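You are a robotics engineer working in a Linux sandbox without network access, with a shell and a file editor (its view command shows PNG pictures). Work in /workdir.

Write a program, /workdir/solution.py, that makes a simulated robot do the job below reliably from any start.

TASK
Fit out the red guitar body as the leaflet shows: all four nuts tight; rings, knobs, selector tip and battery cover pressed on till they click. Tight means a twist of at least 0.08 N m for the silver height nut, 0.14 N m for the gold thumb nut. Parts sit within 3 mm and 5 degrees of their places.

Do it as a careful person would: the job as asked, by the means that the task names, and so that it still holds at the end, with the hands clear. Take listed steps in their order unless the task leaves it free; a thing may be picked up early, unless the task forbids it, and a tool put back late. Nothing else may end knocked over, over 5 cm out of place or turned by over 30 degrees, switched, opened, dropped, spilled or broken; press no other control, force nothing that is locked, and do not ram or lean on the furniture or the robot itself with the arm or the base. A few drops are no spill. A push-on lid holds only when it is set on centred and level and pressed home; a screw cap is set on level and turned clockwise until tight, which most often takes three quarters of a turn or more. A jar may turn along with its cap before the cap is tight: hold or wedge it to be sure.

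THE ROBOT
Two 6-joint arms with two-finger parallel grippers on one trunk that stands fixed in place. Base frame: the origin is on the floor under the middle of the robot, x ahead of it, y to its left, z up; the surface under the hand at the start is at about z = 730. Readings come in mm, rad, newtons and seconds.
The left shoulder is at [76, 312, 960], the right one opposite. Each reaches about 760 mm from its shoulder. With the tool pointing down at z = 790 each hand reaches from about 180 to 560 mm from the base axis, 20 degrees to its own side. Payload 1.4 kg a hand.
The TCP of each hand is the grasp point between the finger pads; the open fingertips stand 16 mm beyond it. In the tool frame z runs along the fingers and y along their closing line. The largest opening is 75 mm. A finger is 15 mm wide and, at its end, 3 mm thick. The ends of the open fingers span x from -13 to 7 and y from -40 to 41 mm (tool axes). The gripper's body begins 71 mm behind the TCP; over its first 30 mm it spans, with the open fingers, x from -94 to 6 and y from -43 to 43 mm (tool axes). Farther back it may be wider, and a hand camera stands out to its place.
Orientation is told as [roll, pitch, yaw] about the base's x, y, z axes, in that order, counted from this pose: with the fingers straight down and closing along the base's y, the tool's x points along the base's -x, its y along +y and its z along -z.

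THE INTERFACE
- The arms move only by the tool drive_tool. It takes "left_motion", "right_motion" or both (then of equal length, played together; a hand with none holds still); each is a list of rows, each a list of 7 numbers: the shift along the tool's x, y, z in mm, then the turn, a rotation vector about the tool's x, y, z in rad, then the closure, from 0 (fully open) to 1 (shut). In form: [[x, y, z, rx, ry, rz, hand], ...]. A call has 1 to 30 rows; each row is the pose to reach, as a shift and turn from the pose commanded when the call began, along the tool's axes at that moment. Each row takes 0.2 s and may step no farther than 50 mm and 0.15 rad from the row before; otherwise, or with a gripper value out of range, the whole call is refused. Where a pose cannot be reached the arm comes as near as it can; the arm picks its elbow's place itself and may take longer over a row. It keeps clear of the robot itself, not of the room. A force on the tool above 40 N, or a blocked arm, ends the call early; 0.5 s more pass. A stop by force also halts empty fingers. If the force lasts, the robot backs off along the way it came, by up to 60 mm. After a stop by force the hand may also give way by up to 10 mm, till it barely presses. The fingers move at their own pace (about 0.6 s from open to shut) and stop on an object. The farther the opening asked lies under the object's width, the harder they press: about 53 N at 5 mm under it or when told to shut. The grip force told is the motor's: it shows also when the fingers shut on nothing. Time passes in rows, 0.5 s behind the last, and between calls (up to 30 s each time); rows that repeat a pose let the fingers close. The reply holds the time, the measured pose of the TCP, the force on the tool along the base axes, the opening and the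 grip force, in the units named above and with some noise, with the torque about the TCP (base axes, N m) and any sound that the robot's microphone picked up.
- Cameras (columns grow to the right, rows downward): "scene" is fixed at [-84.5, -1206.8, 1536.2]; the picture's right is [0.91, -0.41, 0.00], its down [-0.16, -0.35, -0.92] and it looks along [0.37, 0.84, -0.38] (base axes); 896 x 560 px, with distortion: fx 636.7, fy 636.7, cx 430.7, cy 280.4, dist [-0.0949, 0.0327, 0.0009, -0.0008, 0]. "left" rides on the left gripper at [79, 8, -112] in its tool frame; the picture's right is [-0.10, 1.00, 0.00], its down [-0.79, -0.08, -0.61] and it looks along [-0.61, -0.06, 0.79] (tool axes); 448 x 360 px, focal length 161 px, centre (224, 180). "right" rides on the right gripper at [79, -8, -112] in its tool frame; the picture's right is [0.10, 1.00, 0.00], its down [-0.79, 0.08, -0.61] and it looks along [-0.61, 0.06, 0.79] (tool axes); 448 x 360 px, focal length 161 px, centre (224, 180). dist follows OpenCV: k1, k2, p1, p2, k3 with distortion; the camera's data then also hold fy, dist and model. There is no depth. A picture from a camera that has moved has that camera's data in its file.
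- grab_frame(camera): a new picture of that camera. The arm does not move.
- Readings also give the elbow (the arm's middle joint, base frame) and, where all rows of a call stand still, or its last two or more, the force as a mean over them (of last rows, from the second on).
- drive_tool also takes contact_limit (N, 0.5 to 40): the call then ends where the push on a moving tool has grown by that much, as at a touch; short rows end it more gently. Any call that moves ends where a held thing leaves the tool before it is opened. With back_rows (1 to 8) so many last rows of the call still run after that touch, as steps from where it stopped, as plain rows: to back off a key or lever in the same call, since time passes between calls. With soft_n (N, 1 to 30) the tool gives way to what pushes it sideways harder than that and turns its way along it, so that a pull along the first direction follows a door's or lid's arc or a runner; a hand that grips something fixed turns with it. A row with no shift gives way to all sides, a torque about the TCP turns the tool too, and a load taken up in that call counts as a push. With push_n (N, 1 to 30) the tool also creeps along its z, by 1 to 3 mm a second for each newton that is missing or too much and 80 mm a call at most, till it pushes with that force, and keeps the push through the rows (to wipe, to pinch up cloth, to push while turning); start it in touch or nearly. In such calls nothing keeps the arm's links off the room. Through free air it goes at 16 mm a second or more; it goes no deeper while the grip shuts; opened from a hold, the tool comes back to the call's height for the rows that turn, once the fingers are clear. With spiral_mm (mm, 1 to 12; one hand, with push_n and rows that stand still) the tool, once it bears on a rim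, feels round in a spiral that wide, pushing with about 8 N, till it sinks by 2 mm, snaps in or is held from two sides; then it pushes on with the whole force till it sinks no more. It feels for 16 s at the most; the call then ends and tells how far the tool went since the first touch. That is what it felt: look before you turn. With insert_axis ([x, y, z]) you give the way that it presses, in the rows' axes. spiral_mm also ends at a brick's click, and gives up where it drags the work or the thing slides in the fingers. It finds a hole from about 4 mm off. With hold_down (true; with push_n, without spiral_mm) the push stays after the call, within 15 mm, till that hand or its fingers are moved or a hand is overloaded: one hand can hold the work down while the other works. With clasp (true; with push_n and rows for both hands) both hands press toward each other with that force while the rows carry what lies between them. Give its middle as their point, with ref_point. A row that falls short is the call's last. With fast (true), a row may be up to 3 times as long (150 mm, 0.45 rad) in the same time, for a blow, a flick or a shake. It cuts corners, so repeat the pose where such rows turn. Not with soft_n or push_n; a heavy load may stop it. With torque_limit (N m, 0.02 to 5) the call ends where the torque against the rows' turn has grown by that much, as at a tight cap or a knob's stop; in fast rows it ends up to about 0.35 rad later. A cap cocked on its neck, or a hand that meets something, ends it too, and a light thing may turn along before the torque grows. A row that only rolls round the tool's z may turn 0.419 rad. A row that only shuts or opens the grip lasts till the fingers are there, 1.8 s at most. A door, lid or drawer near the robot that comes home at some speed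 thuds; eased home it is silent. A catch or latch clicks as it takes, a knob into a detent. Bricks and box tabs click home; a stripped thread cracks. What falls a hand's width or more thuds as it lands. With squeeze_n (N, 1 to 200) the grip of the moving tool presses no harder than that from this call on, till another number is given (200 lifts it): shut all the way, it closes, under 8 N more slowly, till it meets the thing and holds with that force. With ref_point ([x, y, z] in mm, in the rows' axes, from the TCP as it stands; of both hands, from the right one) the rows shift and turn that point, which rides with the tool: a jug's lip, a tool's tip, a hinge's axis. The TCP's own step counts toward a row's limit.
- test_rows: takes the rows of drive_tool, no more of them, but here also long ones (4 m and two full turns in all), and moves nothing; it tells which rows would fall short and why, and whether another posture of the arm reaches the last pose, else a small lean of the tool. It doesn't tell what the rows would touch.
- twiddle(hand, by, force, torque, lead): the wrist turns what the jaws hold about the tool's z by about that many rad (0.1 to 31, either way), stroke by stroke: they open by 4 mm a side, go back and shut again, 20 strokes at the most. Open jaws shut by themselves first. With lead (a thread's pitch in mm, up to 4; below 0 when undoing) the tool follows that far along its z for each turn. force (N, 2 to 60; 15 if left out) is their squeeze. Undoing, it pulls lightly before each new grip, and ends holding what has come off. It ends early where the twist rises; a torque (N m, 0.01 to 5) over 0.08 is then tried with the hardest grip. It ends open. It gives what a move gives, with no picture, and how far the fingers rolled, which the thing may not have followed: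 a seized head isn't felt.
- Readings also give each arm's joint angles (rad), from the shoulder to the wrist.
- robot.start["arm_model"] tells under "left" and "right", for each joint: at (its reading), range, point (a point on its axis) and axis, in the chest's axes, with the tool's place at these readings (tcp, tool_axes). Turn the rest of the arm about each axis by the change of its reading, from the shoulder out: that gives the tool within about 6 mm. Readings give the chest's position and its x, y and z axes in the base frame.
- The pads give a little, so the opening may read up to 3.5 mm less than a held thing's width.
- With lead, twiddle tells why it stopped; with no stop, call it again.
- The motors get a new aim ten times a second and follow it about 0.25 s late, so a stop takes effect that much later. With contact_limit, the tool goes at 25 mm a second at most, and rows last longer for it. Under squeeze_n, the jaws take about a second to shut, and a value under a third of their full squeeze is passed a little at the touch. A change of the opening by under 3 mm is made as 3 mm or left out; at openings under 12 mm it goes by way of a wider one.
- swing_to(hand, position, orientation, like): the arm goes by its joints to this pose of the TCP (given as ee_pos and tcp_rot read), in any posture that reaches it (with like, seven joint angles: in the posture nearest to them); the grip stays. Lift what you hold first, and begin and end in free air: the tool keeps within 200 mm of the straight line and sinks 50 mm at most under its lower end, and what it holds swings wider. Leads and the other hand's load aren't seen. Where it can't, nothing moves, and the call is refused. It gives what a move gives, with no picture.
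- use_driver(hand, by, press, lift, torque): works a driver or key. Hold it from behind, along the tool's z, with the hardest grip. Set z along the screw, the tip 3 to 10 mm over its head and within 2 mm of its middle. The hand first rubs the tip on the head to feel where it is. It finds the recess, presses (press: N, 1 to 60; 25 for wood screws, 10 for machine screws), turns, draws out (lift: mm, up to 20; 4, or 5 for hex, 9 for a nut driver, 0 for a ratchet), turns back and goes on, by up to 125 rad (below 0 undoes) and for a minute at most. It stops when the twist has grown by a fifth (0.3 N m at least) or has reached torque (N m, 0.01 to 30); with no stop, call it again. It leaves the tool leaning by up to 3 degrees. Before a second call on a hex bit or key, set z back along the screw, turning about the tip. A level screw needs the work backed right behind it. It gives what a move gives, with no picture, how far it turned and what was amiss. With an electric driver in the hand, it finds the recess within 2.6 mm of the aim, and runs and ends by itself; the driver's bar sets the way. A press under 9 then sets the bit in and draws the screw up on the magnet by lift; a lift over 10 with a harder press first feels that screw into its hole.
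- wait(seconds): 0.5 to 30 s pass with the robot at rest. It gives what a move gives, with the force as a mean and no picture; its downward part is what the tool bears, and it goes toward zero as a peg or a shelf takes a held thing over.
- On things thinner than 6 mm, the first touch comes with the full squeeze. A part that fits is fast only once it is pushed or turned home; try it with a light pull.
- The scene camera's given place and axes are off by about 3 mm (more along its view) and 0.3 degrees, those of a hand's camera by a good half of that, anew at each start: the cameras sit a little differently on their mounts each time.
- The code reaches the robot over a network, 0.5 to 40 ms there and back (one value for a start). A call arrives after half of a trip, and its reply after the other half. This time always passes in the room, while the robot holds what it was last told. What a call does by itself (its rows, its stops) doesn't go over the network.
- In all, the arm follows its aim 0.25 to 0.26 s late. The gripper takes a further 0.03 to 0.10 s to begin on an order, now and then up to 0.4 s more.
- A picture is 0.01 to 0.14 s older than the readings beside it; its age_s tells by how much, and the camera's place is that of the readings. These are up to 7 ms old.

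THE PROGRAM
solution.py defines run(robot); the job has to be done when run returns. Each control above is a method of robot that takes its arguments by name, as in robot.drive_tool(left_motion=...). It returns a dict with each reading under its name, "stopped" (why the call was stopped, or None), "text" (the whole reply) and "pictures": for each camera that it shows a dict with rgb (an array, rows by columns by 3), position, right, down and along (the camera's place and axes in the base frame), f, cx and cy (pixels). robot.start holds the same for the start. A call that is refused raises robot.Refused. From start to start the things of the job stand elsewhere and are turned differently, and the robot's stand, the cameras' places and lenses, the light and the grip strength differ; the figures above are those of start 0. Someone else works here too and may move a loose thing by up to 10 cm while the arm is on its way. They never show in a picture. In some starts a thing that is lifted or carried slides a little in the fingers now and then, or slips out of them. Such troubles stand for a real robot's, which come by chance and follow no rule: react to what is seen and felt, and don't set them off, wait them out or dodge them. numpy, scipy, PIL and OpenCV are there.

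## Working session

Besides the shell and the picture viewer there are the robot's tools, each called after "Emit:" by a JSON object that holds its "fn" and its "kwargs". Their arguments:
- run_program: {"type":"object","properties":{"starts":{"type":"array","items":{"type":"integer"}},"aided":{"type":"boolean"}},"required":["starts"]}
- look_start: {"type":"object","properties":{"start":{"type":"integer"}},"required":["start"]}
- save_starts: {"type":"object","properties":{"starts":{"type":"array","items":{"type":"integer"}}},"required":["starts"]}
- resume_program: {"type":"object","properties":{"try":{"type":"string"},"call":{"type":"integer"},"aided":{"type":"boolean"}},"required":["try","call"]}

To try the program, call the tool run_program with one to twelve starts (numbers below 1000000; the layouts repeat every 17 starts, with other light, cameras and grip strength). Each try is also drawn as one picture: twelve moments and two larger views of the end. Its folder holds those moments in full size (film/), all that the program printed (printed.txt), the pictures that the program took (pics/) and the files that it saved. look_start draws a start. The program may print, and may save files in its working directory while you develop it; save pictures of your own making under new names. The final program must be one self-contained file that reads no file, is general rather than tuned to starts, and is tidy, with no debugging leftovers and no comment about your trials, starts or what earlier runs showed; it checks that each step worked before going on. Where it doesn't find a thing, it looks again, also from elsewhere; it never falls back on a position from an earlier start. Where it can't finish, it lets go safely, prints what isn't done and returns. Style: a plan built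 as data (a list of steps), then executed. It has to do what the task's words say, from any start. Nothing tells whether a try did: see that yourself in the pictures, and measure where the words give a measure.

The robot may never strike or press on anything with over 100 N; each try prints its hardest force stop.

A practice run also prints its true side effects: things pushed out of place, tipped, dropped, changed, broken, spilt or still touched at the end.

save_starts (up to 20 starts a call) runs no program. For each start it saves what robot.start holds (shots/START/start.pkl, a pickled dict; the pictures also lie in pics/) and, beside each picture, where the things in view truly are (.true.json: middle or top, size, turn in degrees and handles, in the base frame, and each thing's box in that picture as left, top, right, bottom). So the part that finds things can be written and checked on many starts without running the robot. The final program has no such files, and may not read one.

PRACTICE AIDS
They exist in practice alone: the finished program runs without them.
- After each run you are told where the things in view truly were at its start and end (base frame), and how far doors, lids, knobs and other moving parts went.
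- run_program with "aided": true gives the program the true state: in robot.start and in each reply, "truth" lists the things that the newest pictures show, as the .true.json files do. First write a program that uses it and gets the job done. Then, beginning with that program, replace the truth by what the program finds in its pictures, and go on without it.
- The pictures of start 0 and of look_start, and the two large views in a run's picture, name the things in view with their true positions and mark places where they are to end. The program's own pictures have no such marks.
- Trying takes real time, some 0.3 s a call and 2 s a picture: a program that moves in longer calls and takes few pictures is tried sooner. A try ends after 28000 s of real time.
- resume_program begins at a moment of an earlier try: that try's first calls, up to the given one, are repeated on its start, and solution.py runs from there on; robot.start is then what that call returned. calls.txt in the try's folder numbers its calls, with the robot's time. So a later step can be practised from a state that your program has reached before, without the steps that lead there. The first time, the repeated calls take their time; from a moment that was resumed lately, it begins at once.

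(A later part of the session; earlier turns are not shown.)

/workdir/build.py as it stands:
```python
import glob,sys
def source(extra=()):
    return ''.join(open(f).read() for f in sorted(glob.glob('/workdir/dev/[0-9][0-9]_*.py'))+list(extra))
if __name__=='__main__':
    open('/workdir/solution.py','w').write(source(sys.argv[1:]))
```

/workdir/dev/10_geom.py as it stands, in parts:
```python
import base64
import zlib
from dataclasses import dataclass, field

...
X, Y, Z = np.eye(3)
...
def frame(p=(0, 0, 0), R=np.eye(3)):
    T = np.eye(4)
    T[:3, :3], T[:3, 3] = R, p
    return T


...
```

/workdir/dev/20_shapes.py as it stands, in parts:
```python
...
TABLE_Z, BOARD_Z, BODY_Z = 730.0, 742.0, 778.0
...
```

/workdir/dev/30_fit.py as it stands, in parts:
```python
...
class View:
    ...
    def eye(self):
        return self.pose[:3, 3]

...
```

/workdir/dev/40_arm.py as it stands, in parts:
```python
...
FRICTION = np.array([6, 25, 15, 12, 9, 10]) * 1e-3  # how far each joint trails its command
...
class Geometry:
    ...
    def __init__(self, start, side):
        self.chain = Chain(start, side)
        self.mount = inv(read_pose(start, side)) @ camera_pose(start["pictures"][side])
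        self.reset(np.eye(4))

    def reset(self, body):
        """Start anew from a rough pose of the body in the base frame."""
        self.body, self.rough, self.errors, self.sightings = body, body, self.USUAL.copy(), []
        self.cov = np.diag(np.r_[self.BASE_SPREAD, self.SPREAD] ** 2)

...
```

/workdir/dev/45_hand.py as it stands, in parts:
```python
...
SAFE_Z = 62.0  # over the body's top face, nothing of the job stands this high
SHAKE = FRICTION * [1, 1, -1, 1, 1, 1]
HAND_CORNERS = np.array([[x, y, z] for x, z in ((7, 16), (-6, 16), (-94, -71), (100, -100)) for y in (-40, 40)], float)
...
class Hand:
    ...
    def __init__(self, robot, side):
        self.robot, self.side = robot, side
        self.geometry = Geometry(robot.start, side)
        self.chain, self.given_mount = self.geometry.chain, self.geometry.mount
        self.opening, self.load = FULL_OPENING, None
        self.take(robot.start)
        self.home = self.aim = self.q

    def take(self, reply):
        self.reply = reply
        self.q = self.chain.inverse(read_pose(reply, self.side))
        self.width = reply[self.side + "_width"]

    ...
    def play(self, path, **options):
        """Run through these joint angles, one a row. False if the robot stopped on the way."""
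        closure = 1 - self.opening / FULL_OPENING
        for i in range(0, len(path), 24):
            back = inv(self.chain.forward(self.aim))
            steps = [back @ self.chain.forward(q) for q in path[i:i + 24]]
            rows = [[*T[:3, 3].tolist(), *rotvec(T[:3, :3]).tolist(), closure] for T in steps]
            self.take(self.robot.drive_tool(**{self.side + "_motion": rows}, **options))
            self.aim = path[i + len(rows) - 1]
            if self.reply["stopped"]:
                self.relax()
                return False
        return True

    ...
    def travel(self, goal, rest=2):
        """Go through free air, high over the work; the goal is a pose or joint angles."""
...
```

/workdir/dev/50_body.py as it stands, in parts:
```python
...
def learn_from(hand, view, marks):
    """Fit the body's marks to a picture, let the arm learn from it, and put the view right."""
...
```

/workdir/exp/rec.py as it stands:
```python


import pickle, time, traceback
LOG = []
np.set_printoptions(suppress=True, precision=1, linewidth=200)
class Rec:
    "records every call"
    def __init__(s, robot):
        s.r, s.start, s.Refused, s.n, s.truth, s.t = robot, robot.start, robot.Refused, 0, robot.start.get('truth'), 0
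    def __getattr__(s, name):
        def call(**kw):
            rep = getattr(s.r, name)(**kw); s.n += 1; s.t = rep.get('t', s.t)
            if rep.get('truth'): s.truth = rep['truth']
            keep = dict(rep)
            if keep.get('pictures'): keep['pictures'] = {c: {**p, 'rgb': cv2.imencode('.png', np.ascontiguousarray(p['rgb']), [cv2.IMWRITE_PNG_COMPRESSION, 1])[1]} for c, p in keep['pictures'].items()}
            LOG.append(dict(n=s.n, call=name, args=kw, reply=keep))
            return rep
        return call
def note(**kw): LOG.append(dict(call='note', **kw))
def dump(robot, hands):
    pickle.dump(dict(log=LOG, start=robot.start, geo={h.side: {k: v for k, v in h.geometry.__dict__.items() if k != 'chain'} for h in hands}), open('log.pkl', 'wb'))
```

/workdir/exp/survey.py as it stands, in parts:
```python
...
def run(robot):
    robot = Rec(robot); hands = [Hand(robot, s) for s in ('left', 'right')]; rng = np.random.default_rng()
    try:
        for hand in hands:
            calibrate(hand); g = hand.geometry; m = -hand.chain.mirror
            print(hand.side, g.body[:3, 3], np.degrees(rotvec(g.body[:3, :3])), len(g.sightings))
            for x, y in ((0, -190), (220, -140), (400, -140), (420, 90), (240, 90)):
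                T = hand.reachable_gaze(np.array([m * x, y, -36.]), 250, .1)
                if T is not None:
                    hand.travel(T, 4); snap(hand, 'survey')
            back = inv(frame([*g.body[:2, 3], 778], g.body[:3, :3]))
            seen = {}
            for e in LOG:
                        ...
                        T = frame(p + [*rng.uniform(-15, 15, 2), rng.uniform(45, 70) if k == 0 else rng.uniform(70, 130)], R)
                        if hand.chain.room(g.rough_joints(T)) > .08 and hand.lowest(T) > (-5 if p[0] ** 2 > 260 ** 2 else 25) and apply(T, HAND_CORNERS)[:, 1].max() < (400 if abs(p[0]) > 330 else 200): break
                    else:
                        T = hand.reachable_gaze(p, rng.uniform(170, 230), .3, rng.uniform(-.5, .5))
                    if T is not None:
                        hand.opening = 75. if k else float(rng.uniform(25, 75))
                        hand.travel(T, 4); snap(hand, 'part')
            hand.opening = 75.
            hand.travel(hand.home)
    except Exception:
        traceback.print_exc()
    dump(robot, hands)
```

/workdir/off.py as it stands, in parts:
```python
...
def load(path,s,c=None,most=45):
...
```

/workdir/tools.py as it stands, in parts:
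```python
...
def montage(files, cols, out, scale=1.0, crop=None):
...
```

Emit:
{"fn": "run_program", "kwargs": {"starts": [0,2], "aided": true}}

```text
start 0: the program ran to its end; ended at 230 s after 130 calls; force stops 0; side effects: none; picture: runs/009_start0/film.png
truly, at the start (base frame, mm): black guitar pickup middle [332.0, 353.0, 755.0], turned -177.0 degrees; silver guitar pickup middle [409.0, 438.0, 743.0], turned 92.0 degrees; silver guitar bridge middle [599.0, 220.0, 747.0], turned -90.0 degrees; gold tailpiece middle [346.0, -18.0, 748.0], turned -7.0 degrees; silver control plate middle [375.0, -382.0, 758.0], turned 134.0 degrees; pickup selector middle [353.0, -203.0, 763.0], turned -30.0 degrees; blue preamp battery middle [486.0, -418.0, 750.0], turned -76.0 degrees; cream pickup ring middle [628.0, 413.0, 746.0], turned 149.0 degrees; cream pickup ring middle [658.0, 287.0, 747.0], turned 76.0 degrees; silver height nut middle [518.0, 433.0, 734.0], turned 175.0 degrees; gold thumb nut middle [522.0, 346.0, 748.0], turned -32.0 degrees; silver height nut middle [387.0, 263.0, 746.0], turned -177.0 degrees; gold thumb nut middle [351.0, 221.0, 748.0], turned 82.0 degrees; black control knob middle [541.0, -206.0, 750.0], turned 105.0 degrees; black control knob middle [637.0, -293.0, 750.0], turned -141.0 degrees; orange selector tip middle [439.0, -293.0, 748.0], turned 162.0 degrees
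truly, at the end (base frame, mm): black guitar pickup middle [332.0, 353.0, 755.0], turned -177.0 degrees; silver guitar pickup middle [409.0, 438.0, 743.0], turned 92.0 degrees; silver guitar bridge middle [599.0, 220.0, 747.0], turned -90.0 degrees; gold tailpiece middle [346.0, -18.0, 748.0], turned -7.0 degrees; silver control plate middle [375.0, -382.0, 758.0], turned 134.0 degrees; pickup selector middle [353.0, -203.0, 763.0], turned -30.0 degrees; blue preamp battery middle [486.0, -418.0, 750.0], turned -76.0 degrees; cream pickup ring middle [628.0, 413.0, 746.0], turned 149.0 degrees; cream pickup ring middle [658.0, 287.0, 747.0], turned 76.0 degrees; gold thumb nut middle [522.0, 346.0, 748.0], turned -32.0 degrees; silver height nut middle [387.0, 263.0, 746.0], turned -177.0 degrees; gold thumb nut middle [351.0, 221.0, 748.0], turned 82.0 degrees; black control knob middle [487.0, -139.0, 750.0], turned 96.0 degrees; black control knob middle [637.0, -293.0, 750.0], turned -141.0 degrees; orange selector tip middle [439.0, -293.0, 748.0], turned 162.0 degrees; black battery cover middle [628.0, -414.0, 751.0], turned 72.0 degrees
left [526.4  -7.8 777.7] [ -0.4   0.3 -90.2] 7
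right [534.6 -15.9 776.9] [  0.4   0.1 -91.1] 7

start 2: the program ran to its end; ended at 54 s after 75 calls; force stops 0; side effects: none; picture: runs/009_start2/film.png
truly, at the start (base frame, mm): black guitar pickup middle [544.0, 452.0, 755.0], turned 59.0 degrees; silver guitar pickup middle [455.0, 427.0, 755.0], turned -26.0 degrees; silver guitar bridge middle [677.0, 251.0, 747.0], turned -69.0 degrees; gold tailpiece middle [536.0, 272.0, 748.0], turned -90.0 degrees; silver control plate middle [713.0, -279.0, 755.0], turned -177.0 degrees; pickup selector middle [516.0, -334.0, 763.0], turned 160.0 degrees; blue preamp battery middle [371.0, -173.0, 746.0], turned -112.0 degrees; cream pickup ring middle [644.0, 447.0, 746.0], turned -153.0 degrees; cream pickup ring middle [604.0, 339.0, 746.0], turned -103.0 degrees; silver height nut middle [359.0, 433.0, 734.0], turned 29.0 degrees; gold thumb nut middle [368.0, 176.0, 740.0], turned 86.0 degrees; silver height nut middle [453.0, 307.0, 746.0], turned -113.0 degrees; gold thumb nut middle [366.0, 339.0, 740.0], turned -86.0 degrees; black control knob middle [402.0, 113.0, 750.0], turned 131.0 degrees; black control knob middle [547.0, -238.0, 750.0], turned -28.0 degrees; orange selector tip middle [430.0, -206.0, 748.0], turned 58.0 degrees
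truly, at the end (base frame, mm): black guitar pickup middle [544.0, 452.0, 755.0], turned 59.0 degrees; silver guitar pickup middle [455.0, 427.0, 755.0], turned -26.0 degrees; silver guitar bridge middle [677.0, 251.0, 747.0], turned -69.0 degrees; gold tailpiece middle [536.0, 272.0, 748.0], turned -90.0 degrees; silver control plate middle [713.0, -279.0, 755.0], turned -177.0 degrees; pickup selector middle [516.0, -334.0, 763.0], turned 160.0 degrees; blue preamp battery middle [371.0, -173.0, 746.0], turned -112.0 degrees; cream pickup ring middle [644.0, 447.0, 746.0], turned -153.0 degrees; cream pickup ring middle [604.0, 339.0, 746.0], turned -103.0 degrees; silver height nut middle [359.0, 433.0, 734.0], turned 29.0 degrees; gold thumb nut middle [368.0, 176.0, 740.0], turned 86.0 degrees; silver height nut middle [453.0, 307.0, 746.0], turned -113.0 degrees; gold thumb nut middle [366.0, 339.0, 740.0], turned -86.0 degrees; black control knob middle [402.0, 113.0, 750.0], turned 131.0 degrees; black control knob middle [547.0, -238.0, 750.0], turned -28.0 degrees; orange selector tip middle [430.0, -206.0, 748.0], turned 58.0 degrees
left [570.8  47.9 779.3] [ -0.5   0.5 -90.6] 7
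Traceback (most recent call last):
  File "solution.py", line 841, in run
    calibrate(hand); g = hand.geometry; m = -hand.chain.mirror
    ~~~~~~~~~^^^^^^
  File "solution.py", line 828, in calibrate
    hand.relax()
    ~~~~~~~~~~^^
  File "solution.py", line 677, in relax
    self.take(self.robot.swing_to(hand=side, position=self.reply[side + "_ee_pos"],
              ~~~~~~~~~~~~~~~~~~~^^^^^^^^^^^^^^^^^^^^^^^^^^^^^^^^^^^^^^^^^^^^^^^^^^
  File "solution.py", line 812, in call
    rep = getattr(s.r, name)(**kw); s.n += 1; s.t = rep.get('t', s.t)
Refused: it found no way there; nothing moved
```

View /workdir/runs/009_start2/film.png

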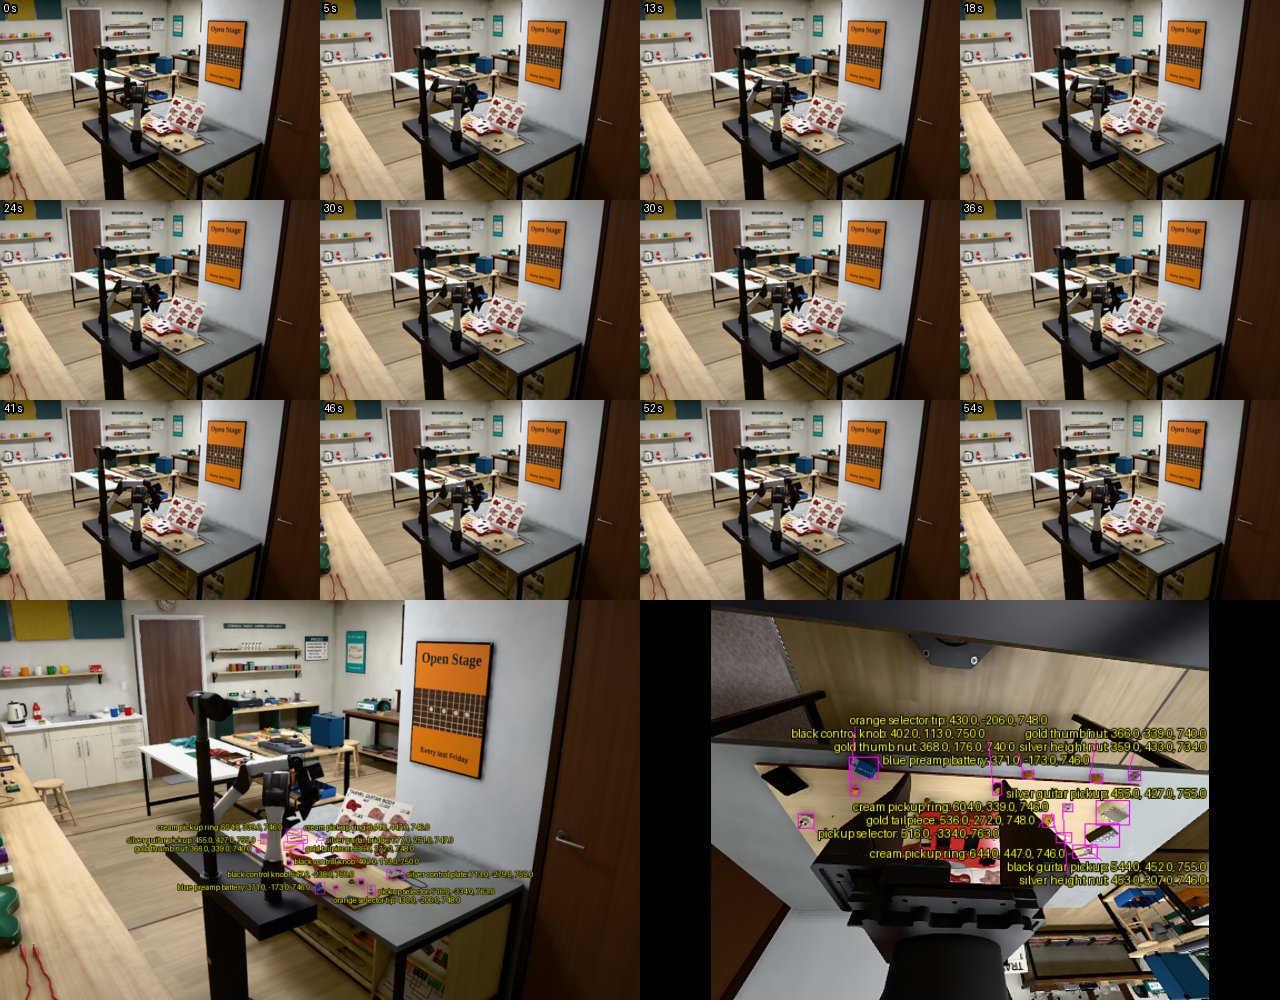

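```bash
cd /workdir && cat > rl.py <<'E'
"read run logs"
from lib import *
def readlog(path):
    D=pickle.load(open(path+'/log.pkl','rb'))
    return D
def picture(e):
    p=dict(next(iter(e['reply']['pictures'].values()))); p['rgb']=cv2.imdecode(p['rgb'],1); return p
E
python3 - <<'E'
from rl import *
D=readlog('runs/009_start2'); L=[e for e in D['log'] if e['call']!='note']
print(L[0]['args'],L[0]['reply']['text']); print(L[-1]['call'],L[-1]['reply']['text']); print(D['start']['text'][:1500])
E
```

```text
{'hand': 'left', 'position': [284.5, 276.6, 990.1], 'orientation': [0.01, 0.002, -0.002], 'like': [0.093, -0.009, 0.0, 1.794, 1.358, 1.581, 0.091]} t: 0.8
left_ee_pos: [284.4, 276.9, 990.0]
left_tcp_rot: [0.01, 0.0, -0.002]
left_ft_force: [-0.3, 0.8, 1.2]
left_wrist_torque: [-0.02, -0.03, -0.01]
left_width: 75.1
left_finger_force: 0.1
left_joint angles: [0.093, -0.009, 0.0, 1.794, 1.358, 1.581, 0.091]
left_elbow: [77.0, 298.1, 1224.0]
right_ee_pos: [269.4, -7.4, 968.9]
right_tcp_rot: [0.005, 0.007, 0.017]
right_ft_force: [0.1, -0.3, -0.7]
right_wrist_torque: [0.0, 0.0, -0.04]
right_width: 75.1
right_finger_force: 0.0
right_joint angles: [0.855, 0.456, 0.0, 1.311, 1.377, 1.562, 0.836]
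right_elbow: [149.1, -196.9, 1196.9]
chest position: [0.0, 0.0, 960.0]
chest axes: [[1.0, 0.0, 0.0], [0.0, 1.0, 0.0], [0.0, 0.0, 1.0]]
drive_tool t: 54.3
left_ee_pos: [415.1, 7.7, 1018.1]
left_tcp_rot: [-0.204, -0.293, -0.677]
left_ft_force: [7.1, -4.6, 3.0]
left_wrist_torque: [0.01, -0.03, 0.07]
left_width: 75.1
left_finger_force: 0.0
left_joint angles: [0.614, 0.808, 0.0, 0.527, 1.525, 1.349, -0.061]
left_elbow: [232.1, 177.9, 1142.0]
left hand out of reach, approached as far as the arm can: row 1 (row 1: joint 4 at its end (1 is at the shoulder); short by 16.0 mm and 0.0 rad)
right_ee_pos: [266.6, -8.0, 969.0]
right_tcp_rot: [0.004, 0.018, 0.03]
right_ft_force: [0.2, -0.6, 0.9]
right_wrist_torque: [-0.02, 0.07, 0.09]
right_width: 75.1
right_finger_force: 0.1
right_joint angles: [0.857, 0.454, 0.0, 1.311, 1.386, 1.557, 0.829]
right_elbow: [149.0, -196.9, 1197.0]
left joints allow a turn about the tool's z of: [0.524, 0.0]
chest position: [0.0, 0.0, 960.0]
chest axes: [[1.0, 0.0, 0.0], [0.0, 1.0, 0.0], [0.0, 0.0, 1.0]]
t: 0.0
left_ee_pos: [284.5, 276.6, 990.1]
left_tcp_rot: [0.01, 0.002, -0.002]
left_ft_force: [0.0, -0.2, 0.3]
left_wrist_torque: [0.01, -0.04, -0.01]
left_width: 75.1
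left_finger_force: 0.0
left_joint angles: [0.093, -0.009, 0.0, 1.794, 1.358, 1.581, 0.091]
left_elbow: [78.1, 298.0, 1224.1]
right_ee_pos: [269.6, -7.6, 968.9]
right_tcp_rot: [0.005, 0.007, 0.017]
right_ft_force: [-0.2, -0.3, 0.4]
right_wrist_torque: [0.01, 0.02, -0.04]
right_width: 75.1
right_finger_force: 0.1
right_joint angles: [0.855, 0.456, 0.0, 1.311, 1.377, 1.562, 0.838]
right_elbow: [149.1, -196.9, 1196.9]
chest position: [0.0, 0.0, 960.0]
chest axes: [[1.0, -0.0004, 0.0], [0.0004, 1.0, 0.0], [0.0, 0.0, 1.0]]
```

```bash
cd /workdir && python3 - <<'E'
s=open('/workdir/dev/45_hand.py').read()
s=s.replace('''SHAKE = FRICTION''','''PARKED = np.array([-0.75, 0.05, 1.75, 1.35, 1.57, 0.0])
SHAKE = FRICTION''')
s=s.replace("        self.home = self.aim = self.q\n","        self.aim = self.q\n")
s=s.replace('''            if self.reply["stopped"]:
''','''            if self.reply["stopped"] or "out of reach" in self.reply["text"]:
''')
s=s.replace('''        self.take(self.robot.swing_to(hand=side, position=self.reply[side + "_ee_pos"],
                                      orientation=self.reply[side + "_tcp_rot"], like=self.reply[side + "_joint angles"]))
''','''        with contextlib.suppress(self.robot.Refused):
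            self.take(self.robot.swing_to(hand=side, position=self.reply[side + "_ee_pos"],
                                          orientation=self.reply[side + "_tcp_rot"],
                                          like=self.reply[side + "_joint angles"]))
''')
open('/workdir/dev/45_hand.py','w').write(s)
s=open('/workdir/dev/10_geom.py').read()
s=s.replace("import base64\n","import base64\nimport contextlib\n")
open('/workdir/dev/10_geom.py','w').write(s)
s=open('/workdir/dev/40_arm.py').read()
s=s.replace("self.reset(np.eye(4))","self.reset(frame([0, 0, BODY_Z]))")
open('/workdir/dev/40_arm.py','w').write(s)
s=open('/workdir/exp/survey.py').read()
s=s.replace("hand.home","PARKED").replace("""    try:
        for hand in hands:""","""    try:
        for hand in sorted(hands, key=lambda h: h.q[0]): hand.travel(PARKED, 0)
        for hand in hands:""")
open('/workdir/exp/survey.py','w').write(s)
E
python3 - <<'E'
import pickle
for s in range(17):
    d=pickle.load(open('/workdir/shots/%d/start.pkl'%s,'rb')); print(s,d['left_ee_pos'],d['right_ee_pos'],d['left_joint angles'][0],d['right_joint angles'][0],d['left_width'])
E
python3 build.py exp/rec.py exp/survey.py
```

```text
0 [246.2, 483.2, 965.8] [277.5, -443.0, 966.5] -0.667 -0.497 75.0
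1 [250.7, 479.0, 1012.7] [273.4, -445.1, 994.6] -0.651 -0.508 75.2
2 [284.5, 276.6, 990.1] [269.6, -7.6, 968.9] 0.093 0.855 75.1
3 [343.0, 196.6, 968.9] [288.3, -423.0, 965.3] 0.311 -0.421 75.1
4 [308.3, 241.8, 970.6] [296.2, -410.9, 965.2] 0.192 -0.374 75.0
5 [324.8, 219.8, 970.3] [284.7, -423.1, 963.6] 0.253 -0.424 74.9
6 [306.0, 128.9, 1011.1] [297.1, -151.3, 968.5] 0.529 0.482 75.0
7 [280.3, 181.3, 1008.7] [291.3, -411.1, 966.7] 0.422 -0.382 75.0
8 [277.0, 188.9, 1025.4] [290.5, -417.1, 966.4] 0.408 -0.4 74.9
9 [295.4, 264.4, 1025.7] [299.2, -404.9, 965.1] 0.129 -0.351 75.0
10 [316.3, 98.8, 969.7] [257.6, -466.2, 966.4] 0.586 -0.6 74.9
11 [306.1, 129.6, 1007.4] [299.6, -142.4, 1018.8] 0.527 0.503 75.0
12 [314.7, 238.2, 968.4] [267.5, -47.6, 1004.6] 0.202 0.791 75.0
13 [281.0, 327.6, 968.9] [269.6, 3.5, 969.6] -0.094 0.871 75.1
14 [253.8, 475.1, 1007.6] [265.1, -70.7, 968.4] -0.632 0.75 74.9
15 [295.2, 261.8, 1011.8] [267.0, -54.6, 969.0] 0.131 0.78 74.9
16 [279.9, 437.0, 988.4] [328.5, -216.9, 968.6] -0.476 0.255 75.1
```

Emit:
{"fn": "run_program", "kwargs": {"starts": [1,2,3,5,6,7,8,10], "aided": true}}

```text
start 1: the program ran to its end; ended at 166 s after 98 calls; force stops 0; side effects: none; picture: runs/010_start1/film.png
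truly, at the start (base frame, mm): black guitar pickup middle [387.0, 88.0, 755.0], turned -69.0 degrees; silver guitar pickup middle [536.0, 245.0, 755.0], turned -90.0 degrees; silver guitar bridge middle [472.0, 364.0, 747.0], turned -13.0 degrees; gold tailpiece middle [467.0, 236.0, 748.0], turned -173.0 degrees; silver control plate middle [650.0, -394.0, 758.0], turned 47.0 degrees; pickup selector middle [724.0, -306.0, 751.0], turned 132.0 degrees; blue preamp battery middle [564.0, -319.0, 750.0], turned -15.0 degrees; cream pickup ring middle [716.0, 362.0, 743.0], turned 112.0 degrees; cream pickup ring middle [649.0, 245.0, 746.0], turned -90.0 degrees; silver height nut middle [619.0, 326.0, 746.0], turned 2.0 degrees; gold thumb nut middle [371.0, 172.0, 741.0], turned -163.0 degrees; silver height nut middle [371.0, 250.0, 734.0], turned -74.0 degrees; gold thumb nut middle [403.0, 323.0, 748.0], turned -104.0 degrees; black control knob middle [396.0, -443.0, 750.0], turned 161.0 degrees; black control knob middle [400.0, -129.0, 750.0], turned 28.0 degrees; orange selector tip middle [349.0, -351.0, 736.0], turned 113.0 degrees
truly, at the end (base frame, mm): black guitar pickup middle [387.0, 88.0, 755.0], turned -69.0 degrees; silver guitar pickup middle [536.0, 245.0, 755.0], turned -90.0 degrees; silver guitar bridge middle [472.0, 364.0, 747.0], turned -13.0 degrees; gold tailpiece middle [467.0, 236.0, 748.0], turned -173.0 degrees; silver control plate middle [650.0, -394.0, 758.0], turned 47.0 degrees; pickup selector middle [724.0, -306.0, 751.0], turned 132.0 degrees; blue preamp battery middle [564.0, -319.0, 750.0], turned -15.0 degrees; cream pickup ring middle [716.0, 362.0, 743.0], turned 112.0 degrees; cream pickup ring middle [649.0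, 245.0, 746.0], turned -90.0 degrees; gold thumb nut middle [371.0, 172.0, 741.0], turned -163.0 degrees; gold thumb nut middle [403.0, 323.0, 748.0], turned -104.0 degrees; black control knob middle [396.0, -443.0, 750.0], turned 161.0 degrees; black control knob middle [400.0, -129.0, 750.0], turned 28.0 degrees; orange selector tip middle [349.0, -351.0, 736.0], turned 113.0 degrees; black battery cover middle [512.0, -446.0, 751.0], turned 126.0 degrees; black power plug middle [740.0, -330.0, 736.0], turned 0.0 degrees
left [553.  -65.1 778.1] [ -0.9   0.2 -90.8] 7
right [557.6 -51.4 778.2] [  0.4   0.5 -90.7] 7
Traceback (most recent call last):
  File "solution.py", line 856, in run
    ts = [t for t in seen.values() if max(t['size']) < 110 and 'plug' not in t['name'] and t['centre'][1] * hand.chain.mirror > -60]
                                          ~^^^^^^^^
KeyError: 'size'

start 2: the program ran to its end; ended at 184 s after 106 calls; force stops 0; side effects: none; picture: runs/010_start2/film.png
truly, at the start (base frame, mm): black guitar pickup middle [544.0, 452.0, 755.0], turned 59.0 degrees; silver guitar pickup middle [455.0, 427.0, 755.0], turned -26.0 degrees; silver guitar bridge middle [677.0, 251.0, 747.0], turned -69.0 degrees; gold tailpiece middle [536.0, 272.0, 748.0], turned -90.0 degrees; silver control plate middle [713.0, -279.0, 755.0], turned -177.0 degrees; pickup selector middle [516.0, -334.0, 763.0], turned 160.0 degrees; blue preamp battery middle [371.0, -173.0, 746.0], turned -112.0 degrees; cream pickup ring middle [644.0, 447.0, 746.0], turned -153.0 degrees; cream pickup ring middle [604.0, 339.0, 746.0], turned -103.0 degrees; silver height nut middle [359.0, 433.0, 734.0], turned 29.0 degrees; gold thumb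 nut middle [368.0, 176.0, 740.0], turned 86.0 degrees; silver height nut middle [453.0, 307.0, 746.0], turned -113.0 degrees; gold thumb nut middle [366.0, 339.0, 740.0], turned -86.0 degrees; black control knob middle [402.0, 113.0, 750.0], turned 131.0 degrees; black control knob middle [547.0, -238.0, 750.0], turned -28.0 degrees; orange selector tip middle [430.0, -206.0, 748.0], turned 58.0 degrees
truly, at the end (base frame, mm): black guitar pickup middle [544.0, 452.0, 755.0], turned 59.0 degrees; silver guitar pickup middle [455.0, 427.0, 755.0], turned -26.0 degrees; silver guitar bridge middle [677.0, 251.0, 747.0], turned -69.0 degrees; gold tailpiece middle [536.0, 272.0, 748.0], turned -90.0 degrees; silver control plate middle [713.0, -279.0, 755.0], turned -177.0 degrees; pickup selector middle [516.0, -334.0, 763.0], turned 160.0 degrees; blue preamp battery middle [371.0, -173.0, 746.0], turned -112.0 degrees; cream pickup ring middle [644.0, 447.0, 746.0], turned -153.0 degrees; cream pickup ring middle [604.0, 339.0, 746.0], turned -103.0 degrees; silver height nut middle [359.0, 433.0, 734.0], turned 29.0 degrees; gold thumb nut middle [368.0, 176.0, 740.0], turned 86.0 degrees; gold thumb nut middle [366.0, 339.0, 740.0], turned -86.0 degrees; black control knob middle [402.0, 113.0, 750.0], turned 131.0 degrees; black control knob middle [547.0, -238.0, 750.0], turned -28.0 degrees; orange selector tip middle [430.0, -206.0, 748.0], turned 58.0 degrees; black battery cover middle [413.0, -337.0, 751.0], turned -63.0 degrees
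left [573.6  48.  777.2] [ -0.5   0.3 -90. ] 7
right [584.6  51.9 776.6] [  0.5   0.7 -90. ] 7
Traceback (most recent call last):
  File "solution.py", line 856, in run
    ts = [t for t in seen.values() if max(t['size']) < 110 and 'plug' not in t['name'] and t['centre'][1] * hand.chain.mirror > -60]
                                          ~^^^^^^^^
KeyError: 'size'

start 3: the program ran to its end; ended at 47 s after 29 calls; force stops 0; side effects: none; picture: runs/010_start3/film.png
truly, at the start (base frame, mm): black guitar pickup middle [508.0, 421.0, 754.0], turned 25.0 degrees; silver guitar pickup middle [495.0, 287.0, 755.0], turned 169.0 degrees; silver guitar bridge middle [599.0, 220.0, 747.0], turned -90.0 degrees; gold tailpiece middle [332.0, 183.0, 748.0], turned -161.0 degrees; silver control plate middle [680.0, -289.0, 754.0], turned -25.0 degrees; pickup selector middle [554.0, -284.0, 763.0], turned 1.0 degrees; blue preamp battery middle [617.0, -225.0, 750.0], turned -49.0 degrees; cream pickup ring middle [668.0, 384.0, 745.0], turned -115.0 degrees; cream pickup ring middle [599.0, 295.0, 746.0], turned -90.0 degrees; silver height nut middle [383.0, 403.0, 746.0], turned -70.0 degrees; gold thumb nut middle [314.0, 267.0, 740.0], turned -84.0 degrees; silver height nut middle [368.0, 296.0, 746.0], turned 31.0 degrees; gold thumb nut middle [435.0, 240.0, 748.0], turned 96.0 degrees; black control knob middle [499.0, -212.0, 750.0], turned -70.0 degrees; black control knob middle [339.0, -291.0, 750.0], turned -179.0 degrees; orange selector tip middle [604.0, -388.0, 748.0], turned -28.0 degrees
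truly, at the end (base frame, mm): black guitar pickup middle [508.0, 421.0, 754.0], turned 25.0 degrees; silver guitar pickup middle [495.0, 287.0, 755.0], turned 169.0 degrees; silver guitar bridge middle [599.0, 220.0, 747.0], turned -90.0 degrees; gold tailpiece middle [332.0, 183.0, 748.0], turned -161.0 degrees; silver control plate middle [680.0, -289.0, 754.0], turned -25.0 degrees; pickup selector middle [554.0, -284.0, 763.0], turned 1.0 degrees; blue preamp battery middle [617.0, -225.0, 750.0], turned -49.0 degrees; cream pickup ring middle [668.0, 384.0, 745.0], turned -115.0 degrees; cream pickup ring middle [599.0, 295.0, 746.0], turned -90.0 degrees; gold thumb nut middle [314.0, 267.0, 740.0], turned -84.0 degrees; gold thumb nut middle [435.0, 240.0, 748.0], turned 96.0 degrees; black control knob middle [499.0, -212.0, 750.0], turned -70.0 degrees; black control knob middle [339.0, -291.0, 750.0], turned -179.0 degrees; orange selector tip middle [604.0, -388.0, 748.0], turned -28.0 degrees; black battery cover middle [523.0, -402.0, 751.0], turned 141.0 degrees; purple jack plug middle [690.0, 272.0, 736.0], turned -180.0 degrees
left [517.5  -4.8 778.9] [ -0.   -0.  -90.2] 7
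Traceback (most recent call last):
  File "solution.py", line 856, in run
    ts = [t for t in seen.values() if max(t['size']) < 110 and 'plug' not in t['name'] and t['centre'][1] * hand.chain.mirror > -60]
                                          ~^^^^^^^^
KeyError: 'size'

start 5: the program ran to its end; ended at 213 s after 124 calls; force stops 0; side effects: none; picture: runs/010_start5/film.png
truly, at the start (base frame, mm): black guitar pickup middle [455.0, 432.0, 751.0], turned 158.0 degrees; silver guitar pickup middle [562.0, 293.0, 755.0], turned -88.0 degrees; silver guitar bridge middle [599.0, 220.0, 747.0], turned -90.0 degrees; gold tailpiece middle [420.0, 211.0, 748.0], turned 71.0 degrees; silver control plate middle [639.0, -251.0, 758.0], turned 17.0 degrees; pickup selector middle [627.0, -418.0, 763.0], turned -157.0 degrees; blue preamp battery middle [373.0, -375.0, 750.0], turned 53.0 degrees; cream pickup ring middle [605.0, 425.0, 743.0], turned -82.0 degrees; cream pickup ring middle [678.0, 293.0, 747.0], turned -61.0 degrees; silver height nut middle [395.0, 269.0, 746.0], turned -89.0 degrees; gold thumb nut middle [311.0, 209.0, 736.0], turned -11.0 degrees; silver height nut middle [347.0, 280.0, 746.0], turned -33.0 degrees; gold thumb nut middle [313.0, 353.0, 740.0], turned -74.0 degrees; black control knob middle [428.0, -230.0, 750.0], turned -136.0 degrees; black control knob middle [437.0, -330.0, 750.0], turned -24.0 degrees; orange selector tip middle [482.0, -375.0, 748.0], turned 75.0 degrees
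truly, at the end (base frame, mm): black guitar pickup middle [455.0, 432.0, 751.0], turned 158.0 degrees; silver guitar pickup middle [562.0, 293.0, 755.0], turned -88.0 degrees; silver guitar bridge middle [599.0, 220.0, 747.0], turned -90.0 degrees; gold tailpiece middle [420.0, 211.0, 748.0], turned 71.0 degrees; silver control plate middle [639.0, -251.0, 758.0], turned 17.0 degrees; blue preamp battery middle [373.0, -375.0, 750.0], turned 53.0 degrees; cream pickup ring middle [605.0, 425.0, 743.0], turned -82.0 degrees; cream pickup ring middle [678.0, 293.0, 747.0], turned -61.0 degrees; silver height nut middle [395.0, 269.0, 746.0], turned -89.0 degrees; gold thumb nut middle [311.0, 209.0, 736.0], turned -11.0 degrees; silver height nut middle [347.0, 280.0, 746.0], turned -33.0 degrees; gold thumb nut middle [313.0, 353.0, 740.0], turned -74.0 degrees; black control knob middle [428.0, -230.0, 750.0], turned -136.0 degrees; black control knob middle [437.0, -330.0, 750.0], turned -24.0 degrees; orange selector tip middle [482.0, -375.0, 748.0], turned 75.0 degrees; black battery cover middle [543.0, -240.0, 751.0], turned 2.0 degrees
left [536.8  -9.2 777.7] [ -0.6  -0.  -90.2] 7
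right [501.9 -12.7 780.1] [ -0.7   0.8 -90.4] 7

start 6: the program ran to its end; ended at 156 s after 93 calls; force stops 0; side effects: none; picture: runs/010_start6/film.png
truly, at the start (base frame, mm): black guitar pickup middle [483.0, 253.0, 755.0], turned 89.0 degrees; silver guitar pickup middle [364.0, 387.0, 749.0], turned -80.0 degrees; silver guitar bridge middle [471.0, 330.0, 747.0], turned 55.0 degrees; gold tailpiece middle [319.0, -93.0, 745.0], turned 162.0 degrees; silver control plate middle [675.0, -368.0, 754.0], turned -167.0 degrees; pickup selector middle [467.0, -364.0, 763.0], turned 36.0 degrees; blue preamp battery middle [544.0, -354.0, 750.0], turned 104.0 degrees; cream pickup ring middle [671.0, 342.0, 743.0], turned 69.0 degrees; cream pickup ring middle [642.0, 240.0, 746.0], turned -115.0 degrees; silver height nut middle [409.0, 147.0, 746.0], turned -85.0 degrees; gold thumb nut middle [352.0, 110.0, 748.0], turned -155.0 degrees; silver height nut middle [345.0, 318.0, 746.0], turned -169.0 degrees; gold thumb nut middle [344.0, 274.0, 748.0], turned -50.0 degrees; black control knob middle [413.0, -271.0, 750.0], turned 20.0 degrees; black control knob middle [622.0, -263.0, 750.0], turned 67.0 degrees; orange selector tip middle [467.0, -435.0, 748.0], turned 89.0 degrees
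truly, at the end (base frame, mm): black guitar pickup middle [483.0, 253.0, 755.0], turned 89.0 degrees; silver guitar pickup middle [364.0, 387.0, 749.0], turned -80.0 degrees; silver guitar bridge middle [471.0, 330.0, 747.0], turned 55.0 degrees; gold tailpiece middle [319.0, -93.0, 745.0], turned 162.0 degrees; silver control plate middle [675.0, -368.0, 754.0], turned -167.0 degrees; pickup selector middle [467.0, -364.0, 763.0], turned 36.0 degrees; blue preamp battery middle [544.0, -354.0, 750.0], turned 104.0 degrees; cream pickup ring middle [671.0, 342.0, 743.0], turned 69.0 degrees; cream pickup ring middle [642.0, 240.0, 746.0], turned -115.0 degrees; silver height nut middle [409.0, 147.0, 746.0], turned -85.0 degrees; gold thumb nut middle [352.0, 110.0, 748.0], turned -155.0 degrees; gold thumb nut middle [344.0, 274.0, 748.0], turned -50.0 degrees; black control knob middle [413.0, -271.0, 750.0], turned 20.0 degrees; black control knob middle [622.0, -263.0, 750.0], turned 67.0 degrees; orange selector tip middle [467.0, -435.0, 748.0], turned 89.0 degrees; black battery cover middle [604.0, -460.0, 751.0], turned -163.0 degrees
left [507.7 -48.3 779.9] [  0.2   0.3 -89.5] 7
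right [518.2 -52.  776.5] [  0.5   0.8 -90.1] 7
Traceback (most recent call last):
  File "solution.py", line 856, in run
    ts = [t for t in seen.values() if max(t['size']) < 110 and 'plug' not in t['name'] and t['centre'][1] * hand.chain.mirror > -60]
                                          ~^^^^^^^^
KeyError: 'size'

start 7: the program ran to its end; ended at 211 s after 121 calls; force stops 0; side effects: none; picture: runs/010_start7/film.png
truly, at the start (base frame, mm): black guitar pickup middle [554.0, 408.0, 755.0], turned -173.0 degrees; silver guitar pickup middle [462.0, 446.0, 749.0], turned 90.0 degrees; silver guitar bridge middle [411.0, 151.0, 747.0], turned 175.0 degrees; gold tailpiece middle [371.0, 245.0, 736.0], turned 0.0 degrees; silver control plate middle [483.0, -438.0, 754.0], turned 42.0 degrees; pickup selector middle [584.0, -324.0, 763.0], turned -161.0 degrees; blue preamp battery middle [421.0, -239.0, 750.0], turned 176.0 degrees; cream pickup ring middle [630.0, 412.0, 746.0], turned -159.0 degrees; cream pickup ring middle [701.0, 289.0, 747.0], turned 75.0 degrees; silver height nut middle [677.0, 202.0, 746.0], turned 153.0 degrees; gold thumb nut middle [588.0, 220.0, 748.0], turned -108.0 degrees; silver height nut middle [420.0, 304.0, 746.0], turned -147.0 degrees; gold thumb nut middle [366.0, 337.0, 740.0], turned -81.0 degrees; black control knob middle [534.0, -345.0, 750.0], turned 89.0 degrees; orange selector tip middle [406.0, -184.0, 748.0], turned 63.0 degrees; black battery cover middle [445.0, -327.0, 751.0], turned -179.0 degrees
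truly, at the end (base frame, mm): black guitar pickup middle [554.0, 408.0, 755.0], turned -173.0 degrees; silver guitar pickup middle [462.0, 446.0, 749.0], turned 90.0 degrees; silver guitar bridge middle [411.0, 151.0, 747.0], turned 175.0 degrees; gold tailpiece middle [371.0, 245.0, 736.0], turned 0.0 degrees; silver control plate middle [483.0, -438.0, 754.0], turned 42.0 degrees; pickup selector middle [584.0, -324.0, 763.0], turned -161.0 degrees; blue preamp battery middle [421.0, -239.0, 750.0], turned 176.0 degrees; cream pickup ring middle [630.0, 412.0, 746.0], turned -159.0 degrees; cream pickup ring middle [701.0, 289.0, 747.0], turned 75.0 degrees; silver height nut middle [677.0, 202.0, 746.0], turned 153.0 degrees; gold thumb nut middle [588.0, 220.0, 748.0], turned -108.0 degrees; silver height nut middle [420.0, 304.0, 746.0], turned -147.0 degrees; gold thumb nut middle [366.0, 337.0, 740.0], turned -81.0 degrees; black control knob middle [722.0, -257.0, 740.0], turned -104.0 degrees; black control knob middle [534.0, -345.0, 750.0], turned 89.0 degrees; orange selector tip middle [406.0, -184.0, 748.0], turned 63.0 degrees
left [564.5  -6.8 777.7] [ -0.3  -0.  -90.2] 7
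right [554.3  -2.  779.2] [ -0.4   0.3 -89. ] 7

start 8: the program ran to its end; ended at 48 s after 29 calls; force stops 0; side effects: none; picture: runs/010_start8/film.png
truly, at the start (base frame, mm): black guitar pickup middle [520.0, 480.0, 751.0], turned 122.0 degrees; silver guitar pickup middle [536.0, 345.0, 755.0], turned -90.0 degrees; silver guitar bridge middle [649.0, 270.0, 747.0], turned -90.0 degrees; gold tailpiece middle [441.0, 244.0, 748.0], turned -86.0 degrees; silver control plate middle [687.0, -295.0, 758.0], turned -122.0 degrees; pickup selector middle [399.0, -171.0, 763.0], turned -154.0 degrees; blue preamp battery middle [394.0, -302.0, 750.0], turned -24.0 degrees; cream pickup ring middle [682.0, 462.0, 746.0], turned -57.0 degrees; cream pickup ring middle [436.0, 399.0, 746.0], turned -8.0 degrees; silver height nut middle [441.0, 285.0, 746.0], turned -158.0 degrees; gold thumb nut middle [369.0, 331.0, 736.0], turned 30.0 degrees; silver height nut middle [374.0, 443.0, 740.0], turned 30.0 degrees; gold thumb nut middle [362.0, 214.0, 736.0], turned 178.0 degrees; black control knob middle [469.0, -355.0, 750.0], turned 3.0 degrees; orange selector tip middle [568.0, -284.0, 748.0], turned 152.0 degrees; black battery cover middle [608.0, -194.0, 751.0], turned -159.0 degrees
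truly, at the end (base frame, mm): black guitar pickup middle [520.0, 480.0, 751.0], turned 122.0 degrees; silver guitar pickup middle [536.0, 345.0, 755.0], turned -90.0 degrees; silver guitar bridge middle [649.0, 270.0, 747.0], turned -90.0 degrees; gold tailpiece middle [441.0, 244.0, 748.0], turned -86.0 degrees; silver control plate middle [687.0, -295.0, 758.0], turned -122.0 degrees; pickup selector middle [399.0, -171.0, 763.0], turned -154.0 degrees; blue preamp battery middle [394.0, -302.0, 750.0], turned -24.0 degrees; cream pickup ring middle [682.0, 462.0, 746.0], turned -57.0 degrees; cream pickup ring middle [436.0, 399.0, 746.0], turned -8.0 degrees; silver height nut middle [441.0, 285.0, 746.0], turned -158.0 degrees; gold thumb nut middle [369.0, 331.0, 736.0], turned 30.0 degrees; gold thumb nut middle [362.0, 214.0, 736.0], turned 178.0 degrees; black control knob middle [469.0, -355.0, 750.0], turned 3.0 degrees; black control knob middle [730.0, -198.0, 738.0], turned -89.0 degrees; orange selector tip middle [568.0, -284.0, 748.0], turned 152.0 degrees; black battery cover middle [608.0, -194.0, 751.0], turned -159.0 degrees
left [565.   33.6 777.9] [ -0.5   0.2 -90.5] 7
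Traceback (most recent call last):
  File "solution.py", line 856, in run
    ts = [t for t in seen.values() if max(t['size']) < 110 and 'plug' not in t['name'] and t['centre'][1] * hand.chain.mirror > -60]
                                          ~^^^^^^^^
KeyError: 'size'

start 10: the program ran to its end; ended at 48 s after 29 calls; force stops 0; side effects: none; picture: runs/010_start10/film.png
truly, at the start (base frame, mm): black guitar pickup middle [559.0, 250.0, 755.0], turned -2.0 degrees; silver guitar pickup middle [522.0, 180.0, 755.0], turned 87.0 degrees; silver guitar bridge middle [658.0, 129.0, 747.0], turned 89.0 degrees; gold tailpiece middle [389.0, 155.0, 748.0], turned -25.0 degrees; silver control plate middle [543.0, -543.0, 754.0], turned -148.0 degrees; pickup selector middle [444.0, -473.0, 763.0], turned -42.0 degrees; blue preamp battery middle [390.0, -342.0, 750.0], turned -14.0 degrees; cream pickup ring middle [700.0, 330.0, 742.0], turned -11.0 degrees; cream pickup ring middle [649.0, 195.0, 746.0], turned -90.0 degrees; silver height nut middle [563.0, 111.0, 746.0], turned -86.0 degrees; gold thumb nut middle [383.0, 274.0, 748.0], turned -19.0 degrees; silver height nut middle [436.0, 322.0, 740.0], turned -11.0 degrees; gold thumb nut middle [407.0, 65.0, 748.0], turned -10.0 degrees; black control knob middle [705.0, -367.0, 750.0], turned -32.0 degrees; black control knob middle [567.0, -423.0, 750.0], turned 134.0 degrees; orange selector tip middle [402.0, -236.0, 748.0], turned 68.0 degrees
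truly, at the end (base frame, mm): black guitar pickup middle [559.0, 250.0, 755.0], turned -2.0 degrees; silver guitar pickup middle [522.0, 180.0, 755.0], turned 87.0 degrees; silver guitar bridge middle [658.0, 129.0, 747.0], turned 89.0 degrees; gold tailpiece middle [389.0, 155.0, 748.0], turned -25.0 degrees; silver control plate middle [543.0, -543.0, 754.0], turned -148.0 degrees; pickup selector middle [444.0, -473.0, 763.0], turned -42.0 degrees; blue preamp battery middle [390.0, -342.0, 750.0], turned -14.0 degrees; cream pickup ring middle [700.0, 330.0, 742.0], turned -11.0 degrees; cream pickup ring middle [649.0, 195.0, 746.0], turned -90.0 degrees; silver height nut middle [563.0, 111.0, 746.0], turned -86.0 degrees; black control knob middle [705.0, -367.0, 750.0], turned -32.0 degrees; black control knob middle [567.0, -423.0, 750.0], turned 134.0 degrees; orange selector tip middle [402.0, -236.0, 748.0], turned 68.0 degrees; black battery cover middle [653.0, -530.0, 748.0], turned -180.0 degrees; purple jack plug middle [740.0, 172.0, 736.0], turned -180.0 degrees; purple jack plug middle [782.0, 172.0, 736.0], turned 180.0 degrees
left [ 562.2 -106.2  778.5] [ -0.5  -0.  -89.6] 7
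Traceback (most recent call last):
  File "solution.py", line 856, in run
    ts = [t for t in seen.values() if max(t['size']) < 110 and 'plug' not in t['name'] and t['centre'][1] * hand.chain.mirror > -60]
                                          ~^^^^^^^^
KeyError: 'size'
```

```bash
cd /workdir
cat > tmp/fin.py <<'E'
from lib import *
ims=[]
for s in (7,8):
    D=pickle.load(open('runs/008_start%d/log.pkl'%s,'rb'))
    for e in D['log']:
        if e['name'] in('finger',): ims.append(cv2.resize(np.clip((e['pic']['rgb'][::-1,::-1,::-1]/255.)**.6*255,0,255).astype(np.uint8),None,fx=1.3,fy=1.3,interpolation=cv2.INTER_CUBIC))
im=cv2.imread('shots/4/pics/000_scene.png'); montage(ims[:6],3,'tmp/a.png')
E
python3 tmp/fin.py
```

```text
(no output)
```

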